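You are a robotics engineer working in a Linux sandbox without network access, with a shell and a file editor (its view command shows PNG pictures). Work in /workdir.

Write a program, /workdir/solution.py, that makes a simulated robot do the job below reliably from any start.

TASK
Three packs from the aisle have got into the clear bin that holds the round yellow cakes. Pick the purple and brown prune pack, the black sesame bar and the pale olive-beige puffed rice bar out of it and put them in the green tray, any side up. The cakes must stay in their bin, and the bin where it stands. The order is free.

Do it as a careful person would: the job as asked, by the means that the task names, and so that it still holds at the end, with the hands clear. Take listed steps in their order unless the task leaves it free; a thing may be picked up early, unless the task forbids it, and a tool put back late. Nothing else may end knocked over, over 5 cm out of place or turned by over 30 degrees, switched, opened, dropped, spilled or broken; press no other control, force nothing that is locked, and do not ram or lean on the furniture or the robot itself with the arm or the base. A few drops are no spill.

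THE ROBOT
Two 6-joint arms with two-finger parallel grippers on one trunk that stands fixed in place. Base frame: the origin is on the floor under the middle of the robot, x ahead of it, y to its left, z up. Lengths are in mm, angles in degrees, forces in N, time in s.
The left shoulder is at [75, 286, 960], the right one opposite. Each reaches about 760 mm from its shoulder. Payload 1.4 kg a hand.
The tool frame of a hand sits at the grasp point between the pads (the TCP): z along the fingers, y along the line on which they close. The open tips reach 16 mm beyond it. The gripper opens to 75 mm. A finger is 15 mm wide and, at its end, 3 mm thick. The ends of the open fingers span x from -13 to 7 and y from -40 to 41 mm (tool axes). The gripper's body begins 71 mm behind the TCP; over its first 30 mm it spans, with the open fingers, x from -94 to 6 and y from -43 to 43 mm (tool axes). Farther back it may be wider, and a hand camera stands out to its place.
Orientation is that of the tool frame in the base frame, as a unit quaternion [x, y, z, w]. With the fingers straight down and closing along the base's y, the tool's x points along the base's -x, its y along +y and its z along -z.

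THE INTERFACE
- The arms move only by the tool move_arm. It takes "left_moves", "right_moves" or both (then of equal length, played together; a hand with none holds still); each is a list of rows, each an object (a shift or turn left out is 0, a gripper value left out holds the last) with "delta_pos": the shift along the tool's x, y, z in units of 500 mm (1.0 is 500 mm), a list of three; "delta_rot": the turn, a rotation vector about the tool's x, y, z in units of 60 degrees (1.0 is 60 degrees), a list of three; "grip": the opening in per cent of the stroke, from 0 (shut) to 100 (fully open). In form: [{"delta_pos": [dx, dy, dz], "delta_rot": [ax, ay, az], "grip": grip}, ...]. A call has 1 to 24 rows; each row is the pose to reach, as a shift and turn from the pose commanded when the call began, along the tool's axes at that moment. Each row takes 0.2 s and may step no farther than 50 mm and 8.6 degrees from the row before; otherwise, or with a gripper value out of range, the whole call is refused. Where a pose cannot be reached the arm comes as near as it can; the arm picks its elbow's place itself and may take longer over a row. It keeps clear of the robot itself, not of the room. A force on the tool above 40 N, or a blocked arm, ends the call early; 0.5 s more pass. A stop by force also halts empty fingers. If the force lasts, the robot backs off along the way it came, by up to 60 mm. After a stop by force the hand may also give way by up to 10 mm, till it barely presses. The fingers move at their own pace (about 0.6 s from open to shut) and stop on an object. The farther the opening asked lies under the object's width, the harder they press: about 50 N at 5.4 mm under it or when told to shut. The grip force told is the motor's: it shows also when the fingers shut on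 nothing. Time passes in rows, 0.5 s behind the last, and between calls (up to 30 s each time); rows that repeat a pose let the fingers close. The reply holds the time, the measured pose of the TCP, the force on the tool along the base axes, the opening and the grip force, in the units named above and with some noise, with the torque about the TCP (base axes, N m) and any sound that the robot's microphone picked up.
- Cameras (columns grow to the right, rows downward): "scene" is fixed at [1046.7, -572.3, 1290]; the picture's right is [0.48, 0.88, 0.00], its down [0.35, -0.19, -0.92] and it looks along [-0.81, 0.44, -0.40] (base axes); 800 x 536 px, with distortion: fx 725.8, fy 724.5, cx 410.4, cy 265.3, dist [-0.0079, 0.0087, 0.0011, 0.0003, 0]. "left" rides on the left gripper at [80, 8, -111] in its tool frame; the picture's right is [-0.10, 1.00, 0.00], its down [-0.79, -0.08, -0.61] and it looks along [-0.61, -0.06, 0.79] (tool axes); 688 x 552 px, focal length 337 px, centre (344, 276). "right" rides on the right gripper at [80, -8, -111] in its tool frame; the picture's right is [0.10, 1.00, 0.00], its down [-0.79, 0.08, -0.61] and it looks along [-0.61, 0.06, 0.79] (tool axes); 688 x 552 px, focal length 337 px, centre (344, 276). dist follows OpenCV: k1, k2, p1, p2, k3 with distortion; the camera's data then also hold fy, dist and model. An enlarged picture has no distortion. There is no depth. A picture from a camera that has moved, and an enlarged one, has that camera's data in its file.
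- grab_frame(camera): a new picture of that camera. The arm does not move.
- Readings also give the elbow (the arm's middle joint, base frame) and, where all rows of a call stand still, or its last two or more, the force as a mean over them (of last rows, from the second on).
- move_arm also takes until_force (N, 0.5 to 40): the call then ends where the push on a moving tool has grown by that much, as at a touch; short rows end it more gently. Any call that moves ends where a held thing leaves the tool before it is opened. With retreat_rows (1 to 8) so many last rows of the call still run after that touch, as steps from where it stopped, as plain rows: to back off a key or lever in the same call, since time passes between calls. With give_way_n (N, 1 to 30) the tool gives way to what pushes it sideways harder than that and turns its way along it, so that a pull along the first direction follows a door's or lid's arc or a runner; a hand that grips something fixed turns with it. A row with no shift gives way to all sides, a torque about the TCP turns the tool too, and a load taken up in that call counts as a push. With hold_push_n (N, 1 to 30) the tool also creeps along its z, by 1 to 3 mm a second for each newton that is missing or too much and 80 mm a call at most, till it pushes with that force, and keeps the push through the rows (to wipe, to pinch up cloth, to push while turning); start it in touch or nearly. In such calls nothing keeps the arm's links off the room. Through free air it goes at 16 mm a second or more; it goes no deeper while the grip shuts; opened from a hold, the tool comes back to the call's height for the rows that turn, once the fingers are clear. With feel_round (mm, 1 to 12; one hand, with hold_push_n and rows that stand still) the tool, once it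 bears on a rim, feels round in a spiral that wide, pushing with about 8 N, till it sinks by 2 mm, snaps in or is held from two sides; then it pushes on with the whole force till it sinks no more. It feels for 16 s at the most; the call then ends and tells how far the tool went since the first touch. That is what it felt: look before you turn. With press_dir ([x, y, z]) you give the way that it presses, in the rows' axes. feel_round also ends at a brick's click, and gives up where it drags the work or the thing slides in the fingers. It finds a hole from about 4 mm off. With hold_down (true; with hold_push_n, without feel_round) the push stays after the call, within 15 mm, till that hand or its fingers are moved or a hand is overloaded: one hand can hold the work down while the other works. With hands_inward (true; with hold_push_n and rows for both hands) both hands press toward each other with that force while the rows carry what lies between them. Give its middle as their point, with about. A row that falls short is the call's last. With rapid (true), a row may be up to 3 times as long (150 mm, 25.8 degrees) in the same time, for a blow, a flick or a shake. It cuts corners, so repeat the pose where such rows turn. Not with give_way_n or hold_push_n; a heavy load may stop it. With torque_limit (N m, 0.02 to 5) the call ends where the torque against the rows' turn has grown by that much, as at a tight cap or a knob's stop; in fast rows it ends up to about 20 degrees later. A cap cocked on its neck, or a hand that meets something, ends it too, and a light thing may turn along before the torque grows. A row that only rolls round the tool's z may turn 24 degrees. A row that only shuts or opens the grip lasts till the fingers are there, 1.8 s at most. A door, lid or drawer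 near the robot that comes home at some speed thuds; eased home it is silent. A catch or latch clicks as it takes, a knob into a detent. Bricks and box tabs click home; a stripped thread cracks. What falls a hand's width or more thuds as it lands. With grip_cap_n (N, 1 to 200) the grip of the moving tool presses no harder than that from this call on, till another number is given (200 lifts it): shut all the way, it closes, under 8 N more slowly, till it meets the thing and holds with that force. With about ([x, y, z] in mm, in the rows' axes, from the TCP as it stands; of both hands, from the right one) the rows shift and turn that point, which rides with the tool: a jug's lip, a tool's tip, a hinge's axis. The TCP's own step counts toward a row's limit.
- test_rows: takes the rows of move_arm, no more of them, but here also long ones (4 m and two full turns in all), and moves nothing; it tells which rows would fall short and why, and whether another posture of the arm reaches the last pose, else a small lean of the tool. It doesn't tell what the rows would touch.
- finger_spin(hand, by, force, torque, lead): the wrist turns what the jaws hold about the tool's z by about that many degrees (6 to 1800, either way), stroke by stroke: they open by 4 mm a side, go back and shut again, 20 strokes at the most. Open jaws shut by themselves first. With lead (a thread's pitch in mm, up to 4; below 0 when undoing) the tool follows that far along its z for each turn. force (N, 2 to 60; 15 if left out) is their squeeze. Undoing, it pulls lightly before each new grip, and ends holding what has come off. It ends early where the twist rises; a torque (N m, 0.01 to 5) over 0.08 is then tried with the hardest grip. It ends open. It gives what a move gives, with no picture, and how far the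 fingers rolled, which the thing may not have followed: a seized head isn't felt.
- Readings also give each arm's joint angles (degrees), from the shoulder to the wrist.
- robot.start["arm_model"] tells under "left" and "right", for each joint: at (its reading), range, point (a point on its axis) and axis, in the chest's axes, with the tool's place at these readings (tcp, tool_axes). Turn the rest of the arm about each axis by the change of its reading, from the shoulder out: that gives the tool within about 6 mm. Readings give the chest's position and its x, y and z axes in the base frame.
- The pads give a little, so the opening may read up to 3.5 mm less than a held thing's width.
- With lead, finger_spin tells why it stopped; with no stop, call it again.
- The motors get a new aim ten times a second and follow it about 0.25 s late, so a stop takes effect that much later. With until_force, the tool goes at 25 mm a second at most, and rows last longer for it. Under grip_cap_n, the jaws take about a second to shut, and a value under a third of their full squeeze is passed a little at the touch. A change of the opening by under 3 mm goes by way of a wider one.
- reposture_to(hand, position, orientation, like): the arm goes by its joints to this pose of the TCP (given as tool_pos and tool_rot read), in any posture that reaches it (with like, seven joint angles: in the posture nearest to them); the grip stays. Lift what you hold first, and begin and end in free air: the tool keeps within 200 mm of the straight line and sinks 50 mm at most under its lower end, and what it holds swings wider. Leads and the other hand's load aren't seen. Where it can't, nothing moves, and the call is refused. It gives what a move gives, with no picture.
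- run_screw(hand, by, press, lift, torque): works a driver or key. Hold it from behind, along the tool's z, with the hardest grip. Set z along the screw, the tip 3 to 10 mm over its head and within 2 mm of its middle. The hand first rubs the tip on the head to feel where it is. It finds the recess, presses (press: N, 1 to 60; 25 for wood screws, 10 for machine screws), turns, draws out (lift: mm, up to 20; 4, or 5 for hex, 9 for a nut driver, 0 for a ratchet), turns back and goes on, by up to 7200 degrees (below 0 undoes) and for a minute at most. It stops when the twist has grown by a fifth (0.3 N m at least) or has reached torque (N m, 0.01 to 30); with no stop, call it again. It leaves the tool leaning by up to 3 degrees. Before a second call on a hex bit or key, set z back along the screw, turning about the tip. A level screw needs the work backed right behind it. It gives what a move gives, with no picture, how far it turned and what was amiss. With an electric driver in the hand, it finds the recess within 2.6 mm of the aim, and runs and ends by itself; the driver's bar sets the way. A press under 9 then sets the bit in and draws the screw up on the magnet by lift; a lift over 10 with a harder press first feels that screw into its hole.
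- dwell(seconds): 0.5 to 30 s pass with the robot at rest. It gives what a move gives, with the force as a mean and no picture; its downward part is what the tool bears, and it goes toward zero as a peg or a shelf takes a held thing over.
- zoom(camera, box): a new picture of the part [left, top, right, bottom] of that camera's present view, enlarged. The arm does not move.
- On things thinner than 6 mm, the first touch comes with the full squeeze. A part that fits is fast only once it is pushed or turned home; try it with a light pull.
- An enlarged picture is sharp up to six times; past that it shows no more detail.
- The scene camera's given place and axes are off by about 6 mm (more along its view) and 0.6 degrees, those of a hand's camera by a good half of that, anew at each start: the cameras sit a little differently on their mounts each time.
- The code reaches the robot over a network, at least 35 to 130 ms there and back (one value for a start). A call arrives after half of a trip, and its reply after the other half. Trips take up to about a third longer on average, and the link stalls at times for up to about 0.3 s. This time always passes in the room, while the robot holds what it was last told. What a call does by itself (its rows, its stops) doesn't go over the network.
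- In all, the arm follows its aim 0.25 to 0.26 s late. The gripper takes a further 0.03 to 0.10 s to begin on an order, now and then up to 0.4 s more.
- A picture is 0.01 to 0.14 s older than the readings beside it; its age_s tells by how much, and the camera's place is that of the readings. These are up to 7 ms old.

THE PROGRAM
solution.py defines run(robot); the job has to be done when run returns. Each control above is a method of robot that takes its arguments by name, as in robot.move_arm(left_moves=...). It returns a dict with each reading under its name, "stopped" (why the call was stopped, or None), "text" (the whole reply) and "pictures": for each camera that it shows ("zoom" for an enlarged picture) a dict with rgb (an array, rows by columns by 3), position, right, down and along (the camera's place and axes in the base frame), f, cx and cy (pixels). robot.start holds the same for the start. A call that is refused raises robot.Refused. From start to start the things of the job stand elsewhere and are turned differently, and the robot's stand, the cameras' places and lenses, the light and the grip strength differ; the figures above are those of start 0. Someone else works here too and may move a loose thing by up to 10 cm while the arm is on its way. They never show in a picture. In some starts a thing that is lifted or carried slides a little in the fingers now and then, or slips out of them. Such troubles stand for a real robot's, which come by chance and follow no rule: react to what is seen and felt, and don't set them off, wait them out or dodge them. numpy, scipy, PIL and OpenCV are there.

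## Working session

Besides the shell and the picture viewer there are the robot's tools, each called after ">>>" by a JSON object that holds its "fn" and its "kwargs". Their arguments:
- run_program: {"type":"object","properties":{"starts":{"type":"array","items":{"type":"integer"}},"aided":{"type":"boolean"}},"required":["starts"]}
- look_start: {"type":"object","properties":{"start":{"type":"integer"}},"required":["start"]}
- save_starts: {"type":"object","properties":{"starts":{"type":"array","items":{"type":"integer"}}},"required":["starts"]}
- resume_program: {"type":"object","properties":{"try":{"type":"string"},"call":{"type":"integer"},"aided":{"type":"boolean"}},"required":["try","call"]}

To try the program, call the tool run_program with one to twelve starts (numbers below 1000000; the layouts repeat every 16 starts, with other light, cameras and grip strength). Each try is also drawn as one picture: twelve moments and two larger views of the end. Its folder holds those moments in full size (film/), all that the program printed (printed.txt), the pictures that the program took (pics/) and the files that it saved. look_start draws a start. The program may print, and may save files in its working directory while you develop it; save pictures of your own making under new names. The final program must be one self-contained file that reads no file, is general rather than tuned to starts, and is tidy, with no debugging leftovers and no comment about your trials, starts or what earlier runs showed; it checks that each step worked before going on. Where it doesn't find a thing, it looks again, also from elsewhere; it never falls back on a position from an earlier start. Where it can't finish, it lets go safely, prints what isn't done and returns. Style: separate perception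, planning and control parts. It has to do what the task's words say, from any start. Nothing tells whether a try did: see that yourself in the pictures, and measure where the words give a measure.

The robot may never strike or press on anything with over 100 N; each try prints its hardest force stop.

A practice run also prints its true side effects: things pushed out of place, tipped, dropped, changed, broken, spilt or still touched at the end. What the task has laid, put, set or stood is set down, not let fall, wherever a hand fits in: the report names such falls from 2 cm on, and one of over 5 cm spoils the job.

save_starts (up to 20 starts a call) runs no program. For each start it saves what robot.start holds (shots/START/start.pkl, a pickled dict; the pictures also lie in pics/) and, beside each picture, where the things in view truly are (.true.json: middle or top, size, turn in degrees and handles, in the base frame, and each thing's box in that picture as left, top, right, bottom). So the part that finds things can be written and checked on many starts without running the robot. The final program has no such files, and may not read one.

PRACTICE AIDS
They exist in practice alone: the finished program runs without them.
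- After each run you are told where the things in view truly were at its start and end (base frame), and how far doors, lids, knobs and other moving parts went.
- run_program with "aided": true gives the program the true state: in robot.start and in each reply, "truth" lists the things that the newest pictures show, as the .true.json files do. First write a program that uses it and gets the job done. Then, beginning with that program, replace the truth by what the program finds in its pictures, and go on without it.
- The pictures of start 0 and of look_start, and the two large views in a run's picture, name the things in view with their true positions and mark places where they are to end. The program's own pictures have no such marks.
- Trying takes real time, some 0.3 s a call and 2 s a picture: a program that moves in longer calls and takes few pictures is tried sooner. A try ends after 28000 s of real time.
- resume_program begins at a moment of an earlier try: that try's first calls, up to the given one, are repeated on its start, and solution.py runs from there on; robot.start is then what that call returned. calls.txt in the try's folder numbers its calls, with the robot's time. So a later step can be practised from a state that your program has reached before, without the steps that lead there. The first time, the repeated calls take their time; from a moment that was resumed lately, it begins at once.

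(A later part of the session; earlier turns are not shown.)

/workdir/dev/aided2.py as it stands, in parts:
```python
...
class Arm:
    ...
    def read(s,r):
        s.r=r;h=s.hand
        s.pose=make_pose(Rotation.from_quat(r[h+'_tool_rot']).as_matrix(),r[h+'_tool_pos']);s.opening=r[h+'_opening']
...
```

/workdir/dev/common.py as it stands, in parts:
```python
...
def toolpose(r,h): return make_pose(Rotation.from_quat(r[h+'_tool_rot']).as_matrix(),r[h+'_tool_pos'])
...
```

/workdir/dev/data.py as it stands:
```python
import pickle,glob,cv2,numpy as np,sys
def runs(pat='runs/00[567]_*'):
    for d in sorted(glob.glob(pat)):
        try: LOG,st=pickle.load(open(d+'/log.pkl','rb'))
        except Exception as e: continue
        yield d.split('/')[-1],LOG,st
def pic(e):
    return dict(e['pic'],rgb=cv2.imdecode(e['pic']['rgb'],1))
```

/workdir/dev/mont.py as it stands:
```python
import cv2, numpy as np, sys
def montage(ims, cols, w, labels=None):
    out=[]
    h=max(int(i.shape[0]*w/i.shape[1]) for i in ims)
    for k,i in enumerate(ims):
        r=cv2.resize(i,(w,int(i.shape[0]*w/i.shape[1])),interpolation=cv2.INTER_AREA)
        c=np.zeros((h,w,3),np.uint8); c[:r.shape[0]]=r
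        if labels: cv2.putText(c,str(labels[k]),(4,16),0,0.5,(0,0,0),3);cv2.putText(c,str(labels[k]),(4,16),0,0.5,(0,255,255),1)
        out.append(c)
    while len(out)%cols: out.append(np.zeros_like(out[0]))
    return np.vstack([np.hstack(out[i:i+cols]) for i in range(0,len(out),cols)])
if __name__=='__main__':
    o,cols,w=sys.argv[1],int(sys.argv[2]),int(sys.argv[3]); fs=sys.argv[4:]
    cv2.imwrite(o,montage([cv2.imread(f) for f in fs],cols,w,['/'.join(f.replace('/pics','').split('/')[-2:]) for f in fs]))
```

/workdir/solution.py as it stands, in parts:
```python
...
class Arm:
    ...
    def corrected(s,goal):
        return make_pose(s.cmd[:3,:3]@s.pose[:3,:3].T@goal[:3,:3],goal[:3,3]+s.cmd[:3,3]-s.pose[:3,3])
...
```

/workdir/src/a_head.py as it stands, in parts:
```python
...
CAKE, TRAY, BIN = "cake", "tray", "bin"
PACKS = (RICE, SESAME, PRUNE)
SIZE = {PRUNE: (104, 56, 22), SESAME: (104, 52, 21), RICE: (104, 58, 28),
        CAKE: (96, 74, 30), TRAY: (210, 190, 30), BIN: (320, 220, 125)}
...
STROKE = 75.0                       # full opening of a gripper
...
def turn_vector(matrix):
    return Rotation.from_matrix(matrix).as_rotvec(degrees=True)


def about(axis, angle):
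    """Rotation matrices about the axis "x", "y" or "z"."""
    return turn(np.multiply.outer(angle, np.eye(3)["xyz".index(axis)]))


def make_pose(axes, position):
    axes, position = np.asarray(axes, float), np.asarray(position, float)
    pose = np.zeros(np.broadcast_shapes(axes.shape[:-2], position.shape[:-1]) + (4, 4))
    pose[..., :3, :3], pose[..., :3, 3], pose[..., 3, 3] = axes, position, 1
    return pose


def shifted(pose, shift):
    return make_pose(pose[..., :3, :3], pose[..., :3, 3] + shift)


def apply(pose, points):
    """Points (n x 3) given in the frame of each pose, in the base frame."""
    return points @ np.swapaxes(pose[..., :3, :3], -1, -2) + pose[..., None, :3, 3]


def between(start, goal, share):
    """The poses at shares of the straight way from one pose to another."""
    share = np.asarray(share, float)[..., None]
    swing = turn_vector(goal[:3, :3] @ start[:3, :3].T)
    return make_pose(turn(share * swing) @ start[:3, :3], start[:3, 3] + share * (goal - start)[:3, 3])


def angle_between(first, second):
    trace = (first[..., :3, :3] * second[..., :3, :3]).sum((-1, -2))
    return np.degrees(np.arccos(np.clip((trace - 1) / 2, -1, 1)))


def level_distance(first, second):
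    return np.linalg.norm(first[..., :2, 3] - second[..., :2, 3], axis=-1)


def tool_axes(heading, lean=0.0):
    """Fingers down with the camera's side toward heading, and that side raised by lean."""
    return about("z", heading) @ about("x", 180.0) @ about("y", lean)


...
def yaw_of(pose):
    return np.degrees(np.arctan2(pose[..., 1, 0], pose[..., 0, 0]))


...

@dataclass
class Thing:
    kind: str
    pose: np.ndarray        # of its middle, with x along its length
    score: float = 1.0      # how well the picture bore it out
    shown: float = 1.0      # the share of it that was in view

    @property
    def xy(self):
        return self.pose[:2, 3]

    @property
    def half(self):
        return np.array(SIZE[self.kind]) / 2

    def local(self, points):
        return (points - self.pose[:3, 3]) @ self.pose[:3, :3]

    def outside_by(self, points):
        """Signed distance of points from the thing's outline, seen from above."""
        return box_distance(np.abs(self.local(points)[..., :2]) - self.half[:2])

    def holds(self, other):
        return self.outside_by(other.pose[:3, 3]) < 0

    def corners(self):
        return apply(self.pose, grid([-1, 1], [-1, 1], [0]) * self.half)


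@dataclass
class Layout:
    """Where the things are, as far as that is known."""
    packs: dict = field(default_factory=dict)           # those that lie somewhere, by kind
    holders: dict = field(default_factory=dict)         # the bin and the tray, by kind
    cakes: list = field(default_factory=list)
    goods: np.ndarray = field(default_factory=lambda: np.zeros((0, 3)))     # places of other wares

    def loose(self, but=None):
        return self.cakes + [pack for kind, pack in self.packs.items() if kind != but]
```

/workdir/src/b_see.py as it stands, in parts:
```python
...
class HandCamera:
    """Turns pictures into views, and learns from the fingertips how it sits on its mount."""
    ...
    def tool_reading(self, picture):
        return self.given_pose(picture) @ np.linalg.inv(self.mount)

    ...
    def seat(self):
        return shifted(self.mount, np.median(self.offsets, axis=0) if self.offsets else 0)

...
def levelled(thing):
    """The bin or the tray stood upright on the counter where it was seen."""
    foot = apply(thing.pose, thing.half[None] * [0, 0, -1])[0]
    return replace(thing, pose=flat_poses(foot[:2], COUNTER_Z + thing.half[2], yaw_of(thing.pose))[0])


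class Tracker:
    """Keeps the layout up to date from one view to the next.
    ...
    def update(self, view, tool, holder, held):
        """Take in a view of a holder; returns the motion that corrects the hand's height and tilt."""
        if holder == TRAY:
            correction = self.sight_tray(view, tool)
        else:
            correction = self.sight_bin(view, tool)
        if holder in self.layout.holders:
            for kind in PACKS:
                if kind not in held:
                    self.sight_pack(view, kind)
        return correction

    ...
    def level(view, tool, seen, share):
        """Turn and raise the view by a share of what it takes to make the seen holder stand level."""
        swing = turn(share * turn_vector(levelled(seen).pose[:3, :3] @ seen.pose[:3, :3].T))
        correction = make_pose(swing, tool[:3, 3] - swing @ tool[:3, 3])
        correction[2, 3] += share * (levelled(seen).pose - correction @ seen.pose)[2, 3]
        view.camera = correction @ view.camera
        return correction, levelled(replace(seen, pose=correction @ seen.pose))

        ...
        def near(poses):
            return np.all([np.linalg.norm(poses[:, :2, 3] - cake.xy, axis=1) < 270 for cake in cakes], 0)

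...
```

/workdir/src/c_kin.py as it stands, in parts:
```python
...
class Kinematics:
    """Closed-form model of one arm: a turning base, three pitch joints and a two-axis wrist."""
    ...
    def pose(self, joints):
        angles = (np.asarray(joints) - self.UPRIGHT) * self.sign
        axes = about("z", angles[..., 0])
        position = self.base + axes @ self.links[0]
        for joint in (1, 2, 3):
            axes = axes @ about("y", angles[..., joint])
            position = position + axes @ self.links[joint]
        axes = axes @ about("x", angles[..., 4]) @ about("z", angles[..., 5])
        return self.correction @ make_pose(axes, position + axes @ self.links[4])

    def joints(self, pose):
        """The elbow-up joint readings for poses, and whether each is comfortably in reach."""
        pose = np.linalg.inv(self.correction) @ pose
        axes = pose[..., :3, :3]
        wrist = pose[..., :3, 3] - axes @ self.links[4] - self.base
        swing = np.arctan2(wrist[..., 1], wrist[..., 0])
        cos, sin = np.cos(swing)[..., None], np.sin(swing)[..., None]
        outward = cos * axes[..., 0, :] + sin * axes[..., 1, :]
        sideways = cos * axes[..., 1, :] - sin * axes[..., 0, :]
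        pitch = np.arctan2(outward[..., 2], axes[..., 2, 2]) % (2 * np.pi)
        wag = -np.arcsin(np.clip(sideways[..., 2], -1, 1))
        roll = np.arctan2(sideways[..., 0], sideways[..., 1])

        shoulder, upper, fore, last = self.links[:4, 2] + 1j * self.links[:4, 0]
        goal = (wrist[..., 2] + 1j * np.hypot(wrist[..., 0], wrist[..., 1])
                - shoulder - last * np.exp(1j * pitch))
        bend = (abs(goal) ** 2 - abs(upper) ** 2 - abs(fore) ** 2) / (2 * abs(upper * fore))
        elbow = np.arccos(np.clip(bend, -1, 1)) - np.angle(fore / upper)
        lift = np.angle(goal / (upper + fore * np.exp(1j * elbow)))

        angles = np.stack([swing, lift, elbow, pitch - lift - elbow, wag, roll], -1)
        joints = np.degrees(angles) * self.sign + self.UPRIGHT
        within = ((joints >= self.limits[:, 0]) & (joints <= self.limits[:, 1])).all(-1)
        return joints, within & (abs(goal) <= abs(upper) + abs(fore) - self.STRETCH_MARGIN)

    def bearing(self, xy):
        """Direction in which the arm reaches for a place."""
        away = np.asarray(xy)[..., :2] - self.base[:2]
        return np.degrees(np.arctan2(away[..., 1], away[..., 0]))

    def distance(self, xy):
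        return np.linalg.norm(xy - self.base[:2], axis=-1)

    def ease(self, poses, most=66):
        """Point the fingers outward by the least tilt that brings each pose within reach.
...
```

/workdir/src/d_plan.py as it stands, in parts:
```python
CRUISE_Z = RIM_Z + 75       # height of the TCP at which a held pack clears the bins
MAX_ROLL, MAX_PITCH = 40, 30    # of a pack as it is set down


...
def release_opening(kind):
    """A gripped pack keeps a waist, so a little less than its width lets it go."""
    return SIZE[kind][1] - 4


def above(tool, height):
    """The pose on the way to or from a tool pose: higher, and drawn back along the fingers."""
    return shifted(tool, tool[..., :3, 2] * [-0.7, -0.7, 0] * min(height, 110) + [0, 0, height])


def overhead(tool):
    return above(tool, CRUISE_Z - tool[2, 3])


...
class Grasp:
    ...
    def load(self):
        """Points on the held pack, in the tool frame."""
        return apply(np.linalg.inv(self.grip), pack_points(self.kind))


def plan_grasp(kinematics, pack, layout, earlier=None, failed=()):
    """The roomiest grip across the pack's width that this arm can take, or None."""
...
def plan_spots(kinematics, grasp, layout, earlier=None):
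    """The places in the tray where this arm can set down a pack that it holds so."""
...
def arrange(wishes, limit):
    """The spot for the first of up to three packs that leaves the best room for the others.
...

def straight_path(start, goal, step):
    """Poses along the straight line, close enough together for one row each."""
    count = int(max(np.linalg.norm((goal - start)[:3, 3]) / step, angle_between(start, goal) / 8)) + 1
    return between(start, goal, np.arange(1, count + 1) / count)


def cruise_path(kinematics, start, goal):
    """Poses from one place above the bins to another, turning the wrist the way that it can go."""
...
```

```bash
cd /workdir && cat dev/calib.py; python3 -c "
import pickle
c=pickle.load(open('dev/calib.pkl','rb'));print(type(c),len(c));x=c[0] if isinstance(c,list) else list(c.items())[0];print(str(x)[:1500])"
```

```text
# true camera pose of each logged view, from the true places of the things
exec(open('dev/common.py').read())
from scipy.optimize import minimize
from multiprocessing import Pool
ST={k:Stencil(k,2.5) for k in PACKS+(CAKE,)}
def solve(e):
    v=mkview(e);C0=v.camera.copy();ts=[(thing(o),o) for o in e['truth'] if thing(o)]
    E={b:v.edges(b) for b in (4,1.5)};ol=tray_outline(v)[::4]
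    piv=v.places(np.array([[344,180]]),815)[0]
    def X(p): # moves true things to where they appear
        R=turn(p[...,3:]);return make_pose(R,piv+p[...,:3]-R@piv)
    def f(p,b):
        M=X(p);s=-0.0002*(p[...,3:]**2).sum(-1)
        for t,o in ts:
            if t.kind in ST and 'yaw' in o and t.pose[2,3]<823:
                s=s+np.maximum(ST[t.kind].rate(v,M@t.pose),ST[t.kind].rate(v,M@t.pose@make_pose(about('z',180),[0,0,0])) if t.kind==PRUNE else -9)
            if t.kind==BIN:s=s+2*rate_bin(v,E[b],M@t.pose,5)
            if t.kind==TRAY and len(ol)>30:s=s+(1/(1+(tray_misfit(v,ol,M@t.pose)/(1.5*b))**2)).sum(-1)/200
        return s
    rng=np.random.default_rng(0);m=np.zeros(6);cov=np.diag(np.array([12,12,6,1.5,1.5,1.5])**2)
    for it in range(14):
        P=rng.multivariate_normal(m,cov,150);s=f(P,4 if it<5 else 1.5);el=P[np.argsort(-s)[:30]]
        cov=.4*cov+.6*((el-m).T@(el-m))/30;m=el.mean(0)
    return dict(tag=e['tag'],cam=e['cam'],C0=C0,C=np.linalg.inv(X(m))@C0,score=f(m[None],1.5)[0],sd=np.sqrt(np.diag(cov)),read=e['read'],piv=piv)
if __name__=='__main__':
    try: out=pickle.load(open('dev/calib.pkl','rb'))
    except: out={}
    with Pool(2) as P:
        for d,LOG,st in runs(sys.argv[1]):
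            idx=[i for i,e in enumerate(LOG) if e['tag'] in('over','over2','lend') or e['tag'][3:] in('160','75','up')]
            out[d]=(st,dict(zip(idx,P.map(solve,[LOG[i] for i in idx]))))
    pickle.dump(out,open('dev/calib.pkl','wb'))
<class 'dict'> 13
('005_start1', ({'stopped': None, 'text': 't: 0.0\nleft_tool_pos: [257.6, 87.7, 1021.8]\nleft_tool_rot: [0.002, 1.0, -0.004, -0.001]\nleft_ft_force: [0.4, 0.3, -0.4]\nleft_torque: [0.0, 0.02, 0.05]\nleft_opening: 74.9\nleft_grip_force: 0.1\nleft_joint angles: [41.1, 11.4, 0.0, 82.6, 85.8, 89.5, 41.0]\nleft_elbow: [114.5, 249.8, 1217.2]\nright_tool_pos: [236.8, -491.2, 1020.2]\nright_tool_rot: [0.0, 1.0, -0.005, 0.0]\nright_ft_force: [0.6, -0.3, 0.1]\nright_torque: [-0.01, -0.04, 0.01]\nright_opening: 74.7\nright_grip_force: 0.0\nright_joint angles: [-40.6, 4.5, 0.0, 90.8, 84.3, 90.5, -40.6]\nright_elbow: [89.6, -324.5, 1223.8]\nchest position: [0.0, 0.1, 960.1]\nchest axes: [[1.0, -0.0002, 0.0], [0.0002, 1.0, 0.0], [0.0, 0.0, 1.0]]', 't': 0.0, 'left_tool_pos': [257.6, 87.7, 1021.8], 'left_tool_rot': [0.002, 1.0, -0.004, -0.001], 'left_ft_force': [0.4, 0.3, -0.4], 'left_torque': [0.0, 0.02, 0.05], 'left_opening': 74.9, 'left_grip_force': 0.1, 'left_joint angles': [41.1, 11.4, 0.0, 82.6, 85.8, 89.5, 41.0], 'left_elbow': [114.5, 249.8, 1217.2], 'right_tool_pos': [236.8, -491.2, 1020.2], 'right_tool_rot': [0.0, 1.0, -0.005, 0.0], 'right_ft_force': [0.6, -0.3, 0.1], 'right_torque': [-0.01, -0.04, 0.01], 'right_opening': 74.7, 'right_grip_force': 0.0, 'right_joint angles': [-40.6, 4.5, 0.0, 90.8, 84.3, 90.5, -40.6], 'right_elbow': [89.6, -324.5, 1223.8], 'chest position': [0.0, 0.1, 960.1], 'chest axes': [[1.0, -0.0002, 0.0], [0.0002, 1.0, 0.0], [0.0, 0.0, 1.0]], 'truth': [{'name':
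```

```bash
cd /workdir && cat > dev/chk1.py <<'E'
exec(open('dev/common.py').read())
c=pickle.load(open('dev/calib.pkl','rb'))
A=[];B=[]
for d,(st,vs) in c.items():
    for i,v in vs.items():
        if v['tag'][3:]=='160' and i+1 in vs and vs[i+1]['tag'][3:]=='75':
            w=vs[i+1]
            T0,T1=toolpose(v['read'],'right'),toolpose(w['read'],'right')
            U0,U1=v['C']@np.linalg.inv(v['C0'])@T0,w['C']@np.linalg.inv(w['C0'])@T1
            R=U1[:3,:3]@T1[:3,:3].T
            dr=(T1-T0)[:3,3];dt=(U1-U0)[:3,3]
            A.append(dt-dr);B.append(R@dr-dr)
A,B=np.array(A),np.array(B)
print(len(A),'slope',(A[:,:2]*B[:,:2]).sum(0)/(B[:,:2]**2).sum(0),A.std(0),B.std(0),(A-B).std(0))
E
python3 dev/chk1.py
```

```text
55 slope [-0.43  0.09] [3.3  2.81 3.16] [3.03 1.76 0.2 ] [4.14 3.41 3.17]
```

```bash
cd /workdir && python3 - <<'E'
import re
def sub(f,a,b):
    s=open(f).read();assert s.count(a)==1,(f,a,s.count(a));open(f,'w').write(s.replace(a,b))
sub('src/a_head.py','''def apply(pose, points):''','''def corrected(pose, correction):
    """A pose turned on the spot by the axes of the correction, and shifted by its position."""
    return make_pose(correction[:3, :3] @ pose[..., :3, :3], pose[..., :3, 3] + correction[:3, 3])


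def uncorrected(pose, correction):
    return corrected(pose, make_pose(correction[:3, :3].T, -correction[:3, 3]))


def apply(pose, points):''')
sub('src/c_kin.py','return self.correction @ make_pose(axes, position + axes @ self.links[4])','return corrected(make_pose(axes, position + axes @ self.links[4]), self.correction)')
sub('src/c_kin.py','pose = np.linalg.inv(self.correction) @ pose','pose = uncorrected(pose, self.correction)')
sub('src/b_see.py','''        correction = make_pose(swing, tool[:3, 3] - swing @ tool[:3, 3])
        correction[2, 3] += share * (levelled(seen).pose - correction @ seen.pose)[2, 3]
        view.camera = correction @ view.camera
        return correction, levelled(replace(seen, pose=correction @ seen.pose))''','''        motion = make_pose(swing, tool[:3, 3] - swing @ tool[:3, 3])
        rise = share * (levelled(seen).pose - motion @ seen.pose)[2, 3]
        motion[2, 3] += rise
        view.camera = motion @ view.camera
        return make_pose(swing, [0, 0, rise]), levelled(replace(seen, pose=motion @ seen.pose))''')
sub('src/b_see.py','returns the motion that corrects the hand\'s height and tilt."""','returns a correction of the hand\'s height and tilt, or None."""')
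sub('src/d_plan.py','''def straight_path(start, goal, step):''','''@dataclass
class Move:
    """One pack taken up by one hand and set down in the tray."""
    hand: str
    grasp: Grasp
    spot: Spots
    later: list             # the hands and grasps of the packs that it is to leave room for


def choose_spot(arms, hand, grasp, later, layout, limit, earlier=None):
    wishes = [plan_spots(arms[hand], grasp, layout, earlier)]
    cleared = replace(layout, packs={kind: pack for kind, pack in layout.packs.items() if kind != grasp.kind})
    return arrange(wishes + [plan_spots(arms[name], other, cleared) for name, other in later], limit)


def plan_move(arms, layout, waiting, failed):
    """What to do next: bring a waiting pack over, or shift one in the tray to make room for it."""
    def options(kind):
        grasps = {hand: plan_grasp(arm, layout.packs[kind], layout, failed=failed[kind])
                  for hand, arm in arms.items()}
        return sorted(((hand, grasp) for hand, grasp in grasps.items() if grasp), key=lambda pair: pair[1].cost)

    def best(pairs, later, limit):
        moves = [Move(hand, grasp, choose_spot(arms, hand, grasp, later, layout, limit), later)
                 for hand, grasp in pairs]
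        return min((move for move in moves if move.spot), default=None,
                   key=lambda move: move.grasp.cost + move.spot.cost)

    queue = [pairs for pairs in map(options, waiting) if pairs]
    if not queue:
        return None
    later = [pairs[0] for pairs in queue]
    laid = [kind for kind in layout.packs if kind not in waiting and len(failed[kind]) < 3]
    return (best(queue[0], later[1:], ROOMY)
            or best([pair for kind in laid for pair in options(kind) if pair[1].cost < ROOMY], later, ROOMY)
            or best(queue[0], [], np.inf))


def lookouts(kinematics, xy):
    """Poses from which a hand's camera sees a place on the counter from different sides."""
    inward, outward = -90 * np.sign(kinematics.base[1]), kinematics.bearing(xy)
    poses = []
    for heading, lean, back, height in ((inward, 35, 40, 60), (outward + 180, -12, 120, 20),
                                        (outward + 1.5 * inward, 10, 30, 50), (inward, 15, -10, 10)):
        place = np.r_[xy, CRUISE_Z + height] + about("z", heading) @ [back * np.sign(20 - lean), 0, 0]
        poses.append(make_pose(tool_axes(heading, lean), place))
    poses, tilt = kinematics.ease(poses, most=21)
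    return poses[np.isfinite(tilt)]


def straight_path(start, goal, step):''')
sub('src/d_plan.py','''MAX_ROLL, MAX_PITCH = 40, 30    # of a pack as it is set down''','''MAX_ROLL, MAX_PITCH = 40, 30    # of a pack as it is set down
ROOMY = 50                  # the highest cost of a grasp or an arrangement that counts as good''')
E
cat > src/e_ctl.py <<'E'
# ======================================================================================
# Control
# ======================================================================================

GRIP_FORCE = 6              # N; the packs are soft
EMPTY = 1.0                 # fingers that shut this far hold nothing
MOST_MOVES = 14


class Setback(Exception):
    """A step did not work; the job goes on from a fresh look."""


class Arm:
    """Moves one hand.  Its poses are true ones: the readings, corrected by what its camera saw."""

    def __init__(self, robot, hand):
        self.robot, self.hand = robot, hand
        self.kinematics = Kinematics(robot.start, hand)
        self.note(robot.start)
        self.command = self.reading
        self.camera = HandCamera(robot.start["pictures"][hand], self.reading)
        self.grasp = None
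        self.side = np.sign(self.kinematics.base[1])
        self.rest = make_pose(tool_axes(170 * self.side, -12), [290, 380 * self.side, CRUISE_Z + 10])

    @property
    def pose(self):
        return corrected(self.reading, self.kinematics.correction)

    @property
    def aim(self):
        return corrected(self.command, self.kinematics.correction)

    def note(self, reply):
        axes = Rotation.from_quat(reply[f"{self.hand}_tool_rot"]).as_matrix()
        self.reading = make_pose(axes, reply[f"{self.hand}_tool_pos"])
        self.opening = reply[f"{self.hand}_opening"]

    def correct(self, correction):
        self.kinematics.correction = corrected(self.kinematics.correction, correction)

    def view(self):
        picture = self.robot.grab_frame(camera=self.hand)["pictures"][self.hand]
        self.reading = self.camera.tool_reading(picture)
        return self.camera.view(picture, self.pose, self.opening, self.grasp and 1.15 * self.grasp.load())

    def follow(self, path, opening=None, **options):
        """Go through those of the poses that are in reach."""
        poses, tilts = self.kinematics.ease(path)
        poses = uncorrected(poses[np.isfinite(tilts)], self.kinematics.correction)
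        if not len(poses):
            raise Setback(f"the {self.hand} hand cannot reach its goal")
        self.send(np.concatenate([straight_path(*pair, 45) for pair in zip([self.command, *poses], poses)]),
                  opening, **options)

    def send(self, commands, opening, **options):
        grip = {} if opening is None else {"grip": 100 * opening / STROKE}
        for part in np.array_split(commands, len(commands) // 24 + 1):
            rows = [{"delta_pos": (step[:3, 3] / 500).tolist(),
                     "delta_rot": (turn_vector(step[:3, :3]) / 60).tolist(), **grip}
                    for step in np.linalg.inv(self.command) @ part]
            reply = self.robot.move_arm(**{f"{self.hand}_moves": rows}, **options)
            self.note(reply)
            astray = level_distance(self.reading, part[-1]) > 25 or angle_between(self.reading, part[-1]) > 15
            self.command = self.reading if reply["stopped"] or astray else part[-1]
            if reply["stopped"] or astray:
                raise Setback(reply["stopped"] or f"the {self.hand} hand fell short of its goal")

    def line(self, goal, opening=None):
        self.follow(straight_path(self.aim, goal, 20), opening)

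    def steer(self, goal, opening=None):
        """Go straight to a pose, aiming off by as much as the soft joints trail now."""
        trail = make_pose(self.aim[:3, :3] @ self.pose[:3, :3].T, (self.aim - self.pose)[:3, 3] * [1, 1, 0])
        self.line(corrected(goal, between(np.eye(4), trail, 0.6)), opening)

    def withdraw(self):
        if self.aim[2, 3] < CRUISE_Z - 15:
            heights = np.linspace(0, CRUISE_Z - self.aim[2, 3], int(CRUISE_Z - self.aim[2, 3]) // 18 + 2)
            self.follow([above(self.aim, height) for height in heights[1:]])

    def cruise(self, goal, opening=None):
        """Go to a pose above the bins.  What the camera saw of the arm's error holds only nearby."""
        self.withdraw()
        if level_distance(self.aim, goal) > 150 or angle_between(self.aim, goal) > 50:
            self.kinematics.correction = np.eye(4)
        self.follow(cruise_path(self.kinematics, self.aim, self.kinematics.ease(goal)[0]), opening)

    def park(self):
        if level_distance(self.aim, self.rest) > 20:
            self.cruise(self.rest, STROKE)

    def touch_down(self, goal):
        """Lower the hand at a pose till something bears it, and leave it resting lightly."""
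        self.steer(shifted(goal, [0, 0, 10]))
        free_lag = np.clip((self.pose - self.aim)[2, 3], 6, 10)
        while self.aim[2, 3] > goal[2, 3] - 45:
            height = self.pose[2, 3]
            self.line(shifted(self.aim, [0, 0, -6]))
            lag = (self.pose - self.aim)[2, 3]
            if height - self.pose[2, 3] < 2.5 and lag > free_lag + 7 or lag > free_lag + 14:
                self.line(shifted(self.aim, [0, 0, lag - 4]))
                return
        raise Setback(f"the {self.hand} hand felt no floor")

    def pinch(self):
        for _ in range(4):
            opening = self.opening
            self.send(np.array([self.command] * 2), 0, grip_cap_n=GRIP_FORCE)
            if opening - self.opening < 1:
                break

    def release(self):
        """Open the fingers, rising so that the lower one does not dig into the floor."""
        final = release_opening(self.grasp.kind)
        rise = (final - self.opening) / 2 * abs(self.pose[2, 1])
        for opening in np.linspace(self.opening, final, 4)[1:]:
            self.line(shifted(self.aim, [0, 0, (rise + 6) / 3]), opening)
        self.grasp = None


class Job:
    def __init__(self, robot):
        self.robot = robot
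        self.arms = {hand: Arm(robot, hand) for hand in ("left", "right")}
        self.models = {hand: arm.kinematics for hand, arm in self.arms.items()}
        self.tracker = Tracker()
        self.layout = self.tracker.layout
        self.laid = set()                                   # packs that were set down, not dropped
        self.failed = {kind: [] for kind in PACKS}          # grips that did not hold

    def run(self):
        self.survey()
        searches = 0
        for _ in range(MOST_MOVES):
            try:
                move = plan_move(self.models, self.layout, self.waiting(), self.failed)
                if move:
                    self.carry_out(move)
                    continue
                for holder in (BIN, TRAY):
                    self.inspect(holder, searches)
                searches += 1
                if not self.unfinished() or searches > 4:
                    return
            except Setback as setback:
                print(f"Setback: {setback}")
                self.recover()

    def unfinished(self):
        tray, packs = self.layout.holders.get(TRAY), self.layout.packs
        return [kind for kind in PACKS if kind not in self.laid or kind not in packs
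                or tray.outside_by(packs[kind].corners()).max() > 10]

    def waiting(self):
        """The unfinished packs that are in sight: untried ones first, then those nearest the tray."""
        packs, tray = self.layout.packs, self.layout.holders[TRAY]
        return sorted((kind for kind in self.unfinished() if kind in packs),
                      key=lambda kind: (len(self.failed[kind]) // 2, np.linalg.norm(packs[kind].xy - tray.xy)))

    def take_turn(self, hand):
        for other, arm in self.arms.items():
            if other != hand:
                arm.park()
        return self.arms[hand]

    def look(self, arm, holder=None):
        holder = holder or min(self.layout.holders.values(), key=lambda near: near.outside_by(arm.pose[:3, 3])).kind
        correction = self.tracker.update(arm.view(), arm.pose, holder, [arm.grasp.kind] if arm.grasp else [])
        if correction is not None:
            arm.correct(correction)

    def survey(self):
        """Look along the counter till both the bin and the tray are found."""
        for x, y in ((480, 140), (450, 280), (450, 20), (560, 200)):
            for hand, holder in (("left", TRAY), ("right", BIN), ("right", TRAY), ("left", BIN)):
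                if holder not in self.layout.holders:
                    arm = self.take_turn(hand)
                    for pose in lookouts(arm.kinematics, [x, y * arm.side])[:1]:
                        arm.cruise(pose, STROKE)
                        self.look(arm, holder)
        for holder in (BIN, TRAY):
            if holder not in self.layout.holders:
                raise Setback(f"the {holder} is nowhere to be seen")

    def inspect(self, holder, number):
        """Look into a holder with the nearer hand, from the side that the number picks."""
        xy = self.layout.holders[holder].xy
        arm = self.take_turn(min(self.models, key=lambda hand: self.models[hand].distance(xy)))
        poses = lookouts(arm.kinematics, xy)
        if len(poses):
            arm.cruise(poses[number % len(poses)], STROKE)
            self.look(arm, holder)

    def carry_out(self, move):
        arm = self.take_turn(move.hand)
        self.pick(arm, move.grasp)
        self.place(arm, move)

    def sight_grasp(self, arm, grasp):
        self.look(arm)
        if grasp.kind not in self.layout.packs:
            raise Setback(f"the {grasp.kind} is not where it was")
        renewed = plan_grasp(arm.kinematics, self.layout.packs[grasp.kind], self.layout,
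                             grasp.tool, self.failed[grasp.kind])
        if renewed is None:
            raise Setback(f"the {arm.hand} hand has no room at the {grasp.kind}")
        return renewed

    @staticmethod
    def approach(arm, plan, renew):
        """Come down to just over a planned tool pose, renewing the plan from a look at each stop."""
        heights, tolerances = (None, 85, 42), (30, 14, 6)
        stage = 0
        for _ in range(12):
            if stage == 0:
                arm.cruise(overhead(plan.tool), None if arm.grasp else STROKE)
            else:
                arm.steer(above(plan.tool, heights[stage]))
            last, plan = plan.tool, renew(plan)
            shift = level_distance(plan.tool, last) + 0.5 * angle_between(plan.tool, last)
            if shift < tolerances[stage]:
                stage += 1
            elif shift > tolerances[0]:
                stage = 0
            if stage == len(heights):
                return plan
        raise Setback(f"the {arm.hand} hand found no steady aim")

    def pick(self, arm, grasp):
        kind = grasp.kind
        grasp = self.approach(arm, grasp, lambda plan: self.sight_grasp(arm, plan))
        self.failed[kind].append(grasp.tool)
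        arm.steer(above(grasp.tool, 34), grasp.opening)
        arm.touch_down(grasp.tool)
        self.look(arm)
        pack = self.layout.packs.get(kind)
        if pack is None or (np.abs(pack.local(arm.pose[:3, 3]) - grasp.grip[:3, 3])[:2] > (22, 14)).any():
            raise Setback(f"the {kind} is not between the fingers")
        self.laid.discard(kind)
        arm.grasp = grasp
        arm.pinch()
        self.check_hold(arm)
        arm.withdraw()
        self.check_hold(arm)
        self.layout.packs.pop(kind)
        self.failed[kind].pop()

    @staticmethod
    def check_hold(arm):
        if arm.opening < EMPTY:
            raise Setback(f"the {arm.hand} hand does not hold the {arm.grasp.kind}")

    def sight_spot(self, arm, later, spot):
        self.check_hold(arm)
        self.look(arm, TRAY)
        return self.find_spot(arm, later, spot.tool)

    def find_spot(self, arm, later, earlier=None):
        for others, limit in ((later, 2 * ROOMY), ([], np.inf)):
            spot = choose_spot(self.models, arm.hand, arm.grasp, others, self.layout, limit, earlier)
            if spot:
                return spot
        raise Setback(f"the {arm.hand} hand reaches no place in the tray")

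    def place(self, arm, move):
        kind = arm.grasp.kind
        spot = self.approach(arm, self.find_spot(arm, move.later), lambda plan: self.sight_spot(arm, move.later, plan))
        arm.touch_down(spot.tool)
        self.check_hold(arm)
        arm.release()
        self.layout.packs[kind] = Thing(kind, spot.pack)
        self.laid.add(kind)
        arm.withdraw()
        arm.line(arm.aim, STROKE)
        self.look(arm, TRAY)

    def recover(self):
        for arm in self.arms.values():
            if level_distance(arm.aim, arm.rest) > 20:
                if arm.grasp and arm.opening >= EMPTY:
                    self.layout.packs.pop(arm.grasp.kind, None)
                    self.place(arm, Move(arm.hand, arm.grasp, None, []))
                arm.grasp = None
                arm.withdraw()
                arm.line(arm.aim, STROKE)
                self.look(arm)


def run(robot):
    job = Job(robot)
    try:
        job.run()
        for arm in job.arms.values():
            arm.park()
    except (Setback, robot.Refused) as setback:
        print(f"Stopped: {setback}")
    for kind in job.unfinished():
        print(f"Not done: the {kind} has not been set down in the tray.")
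E
cat > dev/tail.py <<'E'


# ---- development logging ----
import pickle,sys,traceback,time
_run=run
def _thing(o):
    k={'egg cake pack':CAKE,'returns tray':TRAY,'egg yolk cake bin':BIN}.get(o['name'],o['name'])
    if 'corners' in o:
        c=np.array(o['corners']);u=c[1]-c[0]+c[2]-c[3];v=c[2]-c[1]+c[3]-c[0];u=max(u,v,key=np.linalg.norm);o=dict(o,yaw=np.degrees(np.arctan2(u[1],u[0])))
    if k in SIZE: return Thing(k,make_pose(about('z',o.get('yaw',-90)+(90 if k==BIN else 0)),np.array(o['centre'])+([1.5,0,0] if k==BIN else 0)))
def run(robot):
    import copy
    real=sys.stdout;F=open('out.txt','w',1)
    class Tee:
        def write(s,x): real.write(x);F.write(x)
        def flush(s): pass
    sys.stdout=Tee()
    def P(*a): print(*a,file=F)
    np.set_printoptions(precision=0,suppress=True,linewidth=200,formatter={'float':lambda x:f'{x:.0f}'})
    LOG=[];S={'t':0,'n':0}
    class R:
        start=robot.start;Refused=robot.Refused
        def move_arm(s,**k):
            r=robot.move_arm(**k);S['t']=r['t'];S['r']=r;S['n']+=1
            extra=[l for l in r['text'].split('\n') if l and not l.startswith(('left','right','chest','t:'))]
            if extra:P('      !!',extra)
            return r
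        def dwell(s,**k):
            r=robot.dwell(**k);S['t']=r['t'];S['n']+=1;return r
        def grab_frame(s,camera):
            r=robot.grab_frame(camera=camera);S['g']=r;S['n']+=1;return r
    def wrap(cls,name,after):
        f=getattr(cls,name)
        def g(self,*a,**k):
            try: return f(self,*a,**k)
            finally: after(self,*a,**k)
        setattr(cls,name,g)
    def moved(name):
        def after(s,*a,**k):
            P(f"  #{S['n']} {S['t']:.0f}s {s.hand[0]} {name}",s.pose[:3,3],'lag',(s.pose-s.aim)[:3,3],f'{angle_between(s.pose,s.aim):.1f}deg op {s.opening}',*(['goal',(s.pose-a[0])[:3,3],f'{angle_between(s.pose,a[0]):.1f}deg','read z',s.reading[2,3]] if name=='touch_down' else []))
        return after
    for n in('cruise','steer','touch_down','pinch','release','withdraw'): wrap(Arm,n,moved(n))
    look=Job.look
    def look2(job,arm,holder=None):
        before=copy.deepcopy(job.tracker);corr=arm.kinematics.correction.copy();cam=copy.deepcopy(arm.camera);t0=time.process_time()
        res=look(job,arm,holder)
        L=job.layout;g=S['g'];p=dict(g['pictures'][arm.hand]);p['rgb']=cv2.imencode('.png',p['rgb'])[1]
        c=arm.kinematics.correction
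        pack=lambda t:(t.kind,t.pose.copy(),t.score,t.shown)
        lay=lambda L:dict(things=[pack(t) for t in [*L.holders.values(),*L.loose()]],goods=L.goods.copy())
        LOG.append(dict(tag=f"#{S['n']}",cam=arm.hand,pic=p,truth=g.get('truth'),holder=holder,opening=arm.opening,corr=corr,corr2=c.copy(),seat=arm.camera.seat(),offsets=list(cam.offsets),pose=arm.pose,reading=arm.reading,
                        grasp=arm.grasp and (arm.grasp.kind,arm.grasp.tool,arm.grasp.grip),before=lay(before.layout),after=lay(L)))
        T=[t for t in map(_thing,g.get('truth') or []) if t]
        out=[]
        for t in [*L.holders.values(),*L.loose()]:
            m=min((u for u in T if u.kind==t.kind),key=lambda u:np.linalg.norm(u.xy-t.xy),default=None)
            out.append(f"{t.kind[:3]}{t.xy}{yaw_of(t.pose):.0f} s{t.score:.2f}/{t.shown:.1f}"+(f" E{t.xy-m.xy}{(yaw_of(t.pose)-yaw_of(m.pose)+90)%180-90:.0f}" if m else ''))
        P(f"LOOK {len(LOG)-1} #{S['n']} cpu{time.process_time()-t0:.1f} corr",turn_vector(c[:3,:3])[:2],f'{c[2,3]:.0f} |',' | '.join(out))
        return res
    Job.look=look2
    co=Job.carry_out
    def co2(job,m):
        P(f"MOVE {m.hand} {m.grasp.kind} grasp {m.grasp.cost:.0f} op {m.grasp.opening} spot {m.spot.cost:.0f}",m.spot.pack[:2,3],len(m.later));return co(job,m)
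    Job.carry_out=co2
    ap=Job.approach
    def ap2(arm,plan,renew):
        def r2(p):
            p=renew(p);P(f"     plan",p.tool[:3,3],f'head {yaw_of(p.tool):.0f} lean {np.degrees(np.arcsin(p.tool[2,0])):.0f} roll {np.degrees(np.arcsin(p.tool[2,1])):.0f} cost {p.cost:.0f}');return p
        return ap(arm,plan,r2)
    Job.approach=staticmethod(ap2)
    try: _run(R())
    except Exception: print(traceback.format_exc())
    finally:
        print(f"t={S['t']:.0f} calls={S['n']} looks={len(LOG)}")
        pickle.dump((LOG,{k:v for k,v in robot.start.items() if k!='pictures'}),open('log.pkl','wb'));sys.stdout=real
E
cat > dev/build.sh <<'E'
#!/bin/sh
cd /workdir
python3 - "$1" <<'P'
import sys
parts=[open(f'src/{f}.py').read().strip('\n') for f in ('a_head','b_see','c_kin','d_plan','e_ctl')]
s='\n\n\n'.join(parts)+'\n'
if sys.argv[1]!='final': s+=open('dev/tail.py').read()
compile(s,'solution.py','exec');open('solution.py','w').write(s)
P
E
chmod +x dev/build.sh; dev/build.sh; wc solution.py
```

```text
 1428  7759 68640 solution.py
```

>>> {"fn": "run_program", "kwargs": {"starts": [0,3], "aided": true}}

```text
start 0: the program ran to its end; ended at 270 s after 164 calls; force stops 0; side effects: none; picture: runs/009_start0/film.png
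truly, at the start (base frame, mm): prune pack middle [565.0, -210.0, 815.0], turned -90.0 degrees; returns tray middle [456.0, 112.0, 815.0], turned 76.0 degrees; sesame bar middle [569.0, -106.0, 814.0], turned -90.0 degrees; puffed rice bar middle [465.0, -115.0, 818.0], turned -90.0 degrees; egg cake pack middle [460.0, -220.0, 819.0], turned 0.0 degrees; egg yolk cake bin middle [549.0, -160.0, 862.0], turned -90.0 degrees
truly, at the end (base frame, mm): prune pack middle [464.0, 177.0, 815.0]; returns tray middle [459.0, 110.0, 815.0], turned 76.0 degrees; sesame bar middle [427.0, 58.0, 815.0]; puffed rice bar middle [461.0, 110.0, 816.0]; egg cake pack middle [460.0, -220.0, 819.0], turned 0.0 degrees; egg yolk cake bin middle [549.0, -160.0, 862.0], turned -90.0 degrees; matcha wafer pack middle [685.0, 381.0, 830.0], turned -89.0 degrees; matcha wafer pack middle [706.0, 374.0, 869.0], turned -96.0 degrees; bayberry sachet middle [690.0, -462.0, 849.0], turned 173.0 degrees; bayberry sachet middle [716.0, -351.0, 880.0], turned 61.0 degrees
truly, parts that move: top left bench drawer slides from 0 (shut) to 400 (open) mm: 0 at the start, 0 to 0 on the way, 0 at the end
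Setback: the sesame bar is not between the fingers
t=270 calls=164 looks=43

start 3: the program ran to its end; ended at 232 s after 134 calls; force stops 0; side effects: none; picture: runs/009_start3/film.png
truly, at the start (base frame, mm): prune pack middle [515.0, -160.0, 815.0], turned -90.0 degrees; returns tray middle [424.0, 196.0, 815.0], turned -70.0 degrees; sesame bar middle [519.0, -56.0, 814.0], turned -90.0 degrees; puffed rice bar middle [415.0, -65.0, 818.0], turned -90.0 degrees; egg cake pack middle [410.0, -170.0, 819.0], turned 0.0 degrees; egg yolk cake bin middle [499.0, -110.0, 862.0], turned -90.0 degrees; egg cake pack middle [610.0, -80.0, 819.0], turned -90.0 degrees; ginger biscuit pack middle [639.0, 84.0, 834.0], turned -91.0 degrees; ginger biscuit pack middle [656.0, 189.0, 878.0], turned -88.0 degrees; bayberry sachet middle [666.0, -301.0, 880.0], turned 61.0 degrees; ginger biscuit pack middle [641.0, 190.0, 833.0], turned -91.0 degrees; bayberry sachet middle [689.0, -284.0, 897.0], turned -92.0 degrees; bayberry sachet middle [663.0, -316.0, 846.0], turned -149.0 degrees
truly, at the end (base frame, mm): prune pack middle [447.0, 156.0, 815.0]; returns tray middle [425.0, 193.0, 815.0], turned -69.0 degrees; sesame bar middle [469.0, 252.0, 814.0]; puffed rice bar middle [380.0, 233.0, 816.0]; egg cake pack middle [410.0, -170.0, 819.0], turned 0.0 degrees; egg yolk cake bin middle [499.0, -110.0, 862.0], turned -90.0 degrees; bayberry sachet middle [640.0, -412.0, 849.0], turned 173.0 degrees; matcha wafer pack middle [635.0, 431.0, 830.0], turned -89.0 degrees; matcha wafer pack middle [656.0, 424.0, 869.0], turned -96.0 degrees; matcha wafer pack middle [640.0, 325.0, 831.0], turned -89.0 degrees; bayberry sachet middle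 [666.0, -301.0, 880.0], turned 61.0 degrees; bayberry sachet middle [653.0, -417.0, 825.0], turned -91.0 degrees; bayberry sachet middle [663.0, -316.0, 846.0], turned -149.0 degrees; matcha wafer pack middle [671.0, 431.0, 831.0], turned -89.0 degrees; matcha wafer pack middle [674.0, 324.0, 831.0], turned -89.0 degrees; bayberry sachet middle [689.0, -284.0, 897.0], turned -92.0 degrees
truly, parts that move: top middle bench drawer slides from 0 (shut) to 400 (open) mm: 0 at the start, 0 to 0 on the way, 0 at the end; top left bench drawer slides from 0 (shut) to 400 (open) mm: 0 at the start, 0 to 0 on the way, 0 at the end
Setback: the left hand has no room at the sesame bar
Setback: the left hand has no room at the sesame bar
t=232 calls=134 looks=33
```

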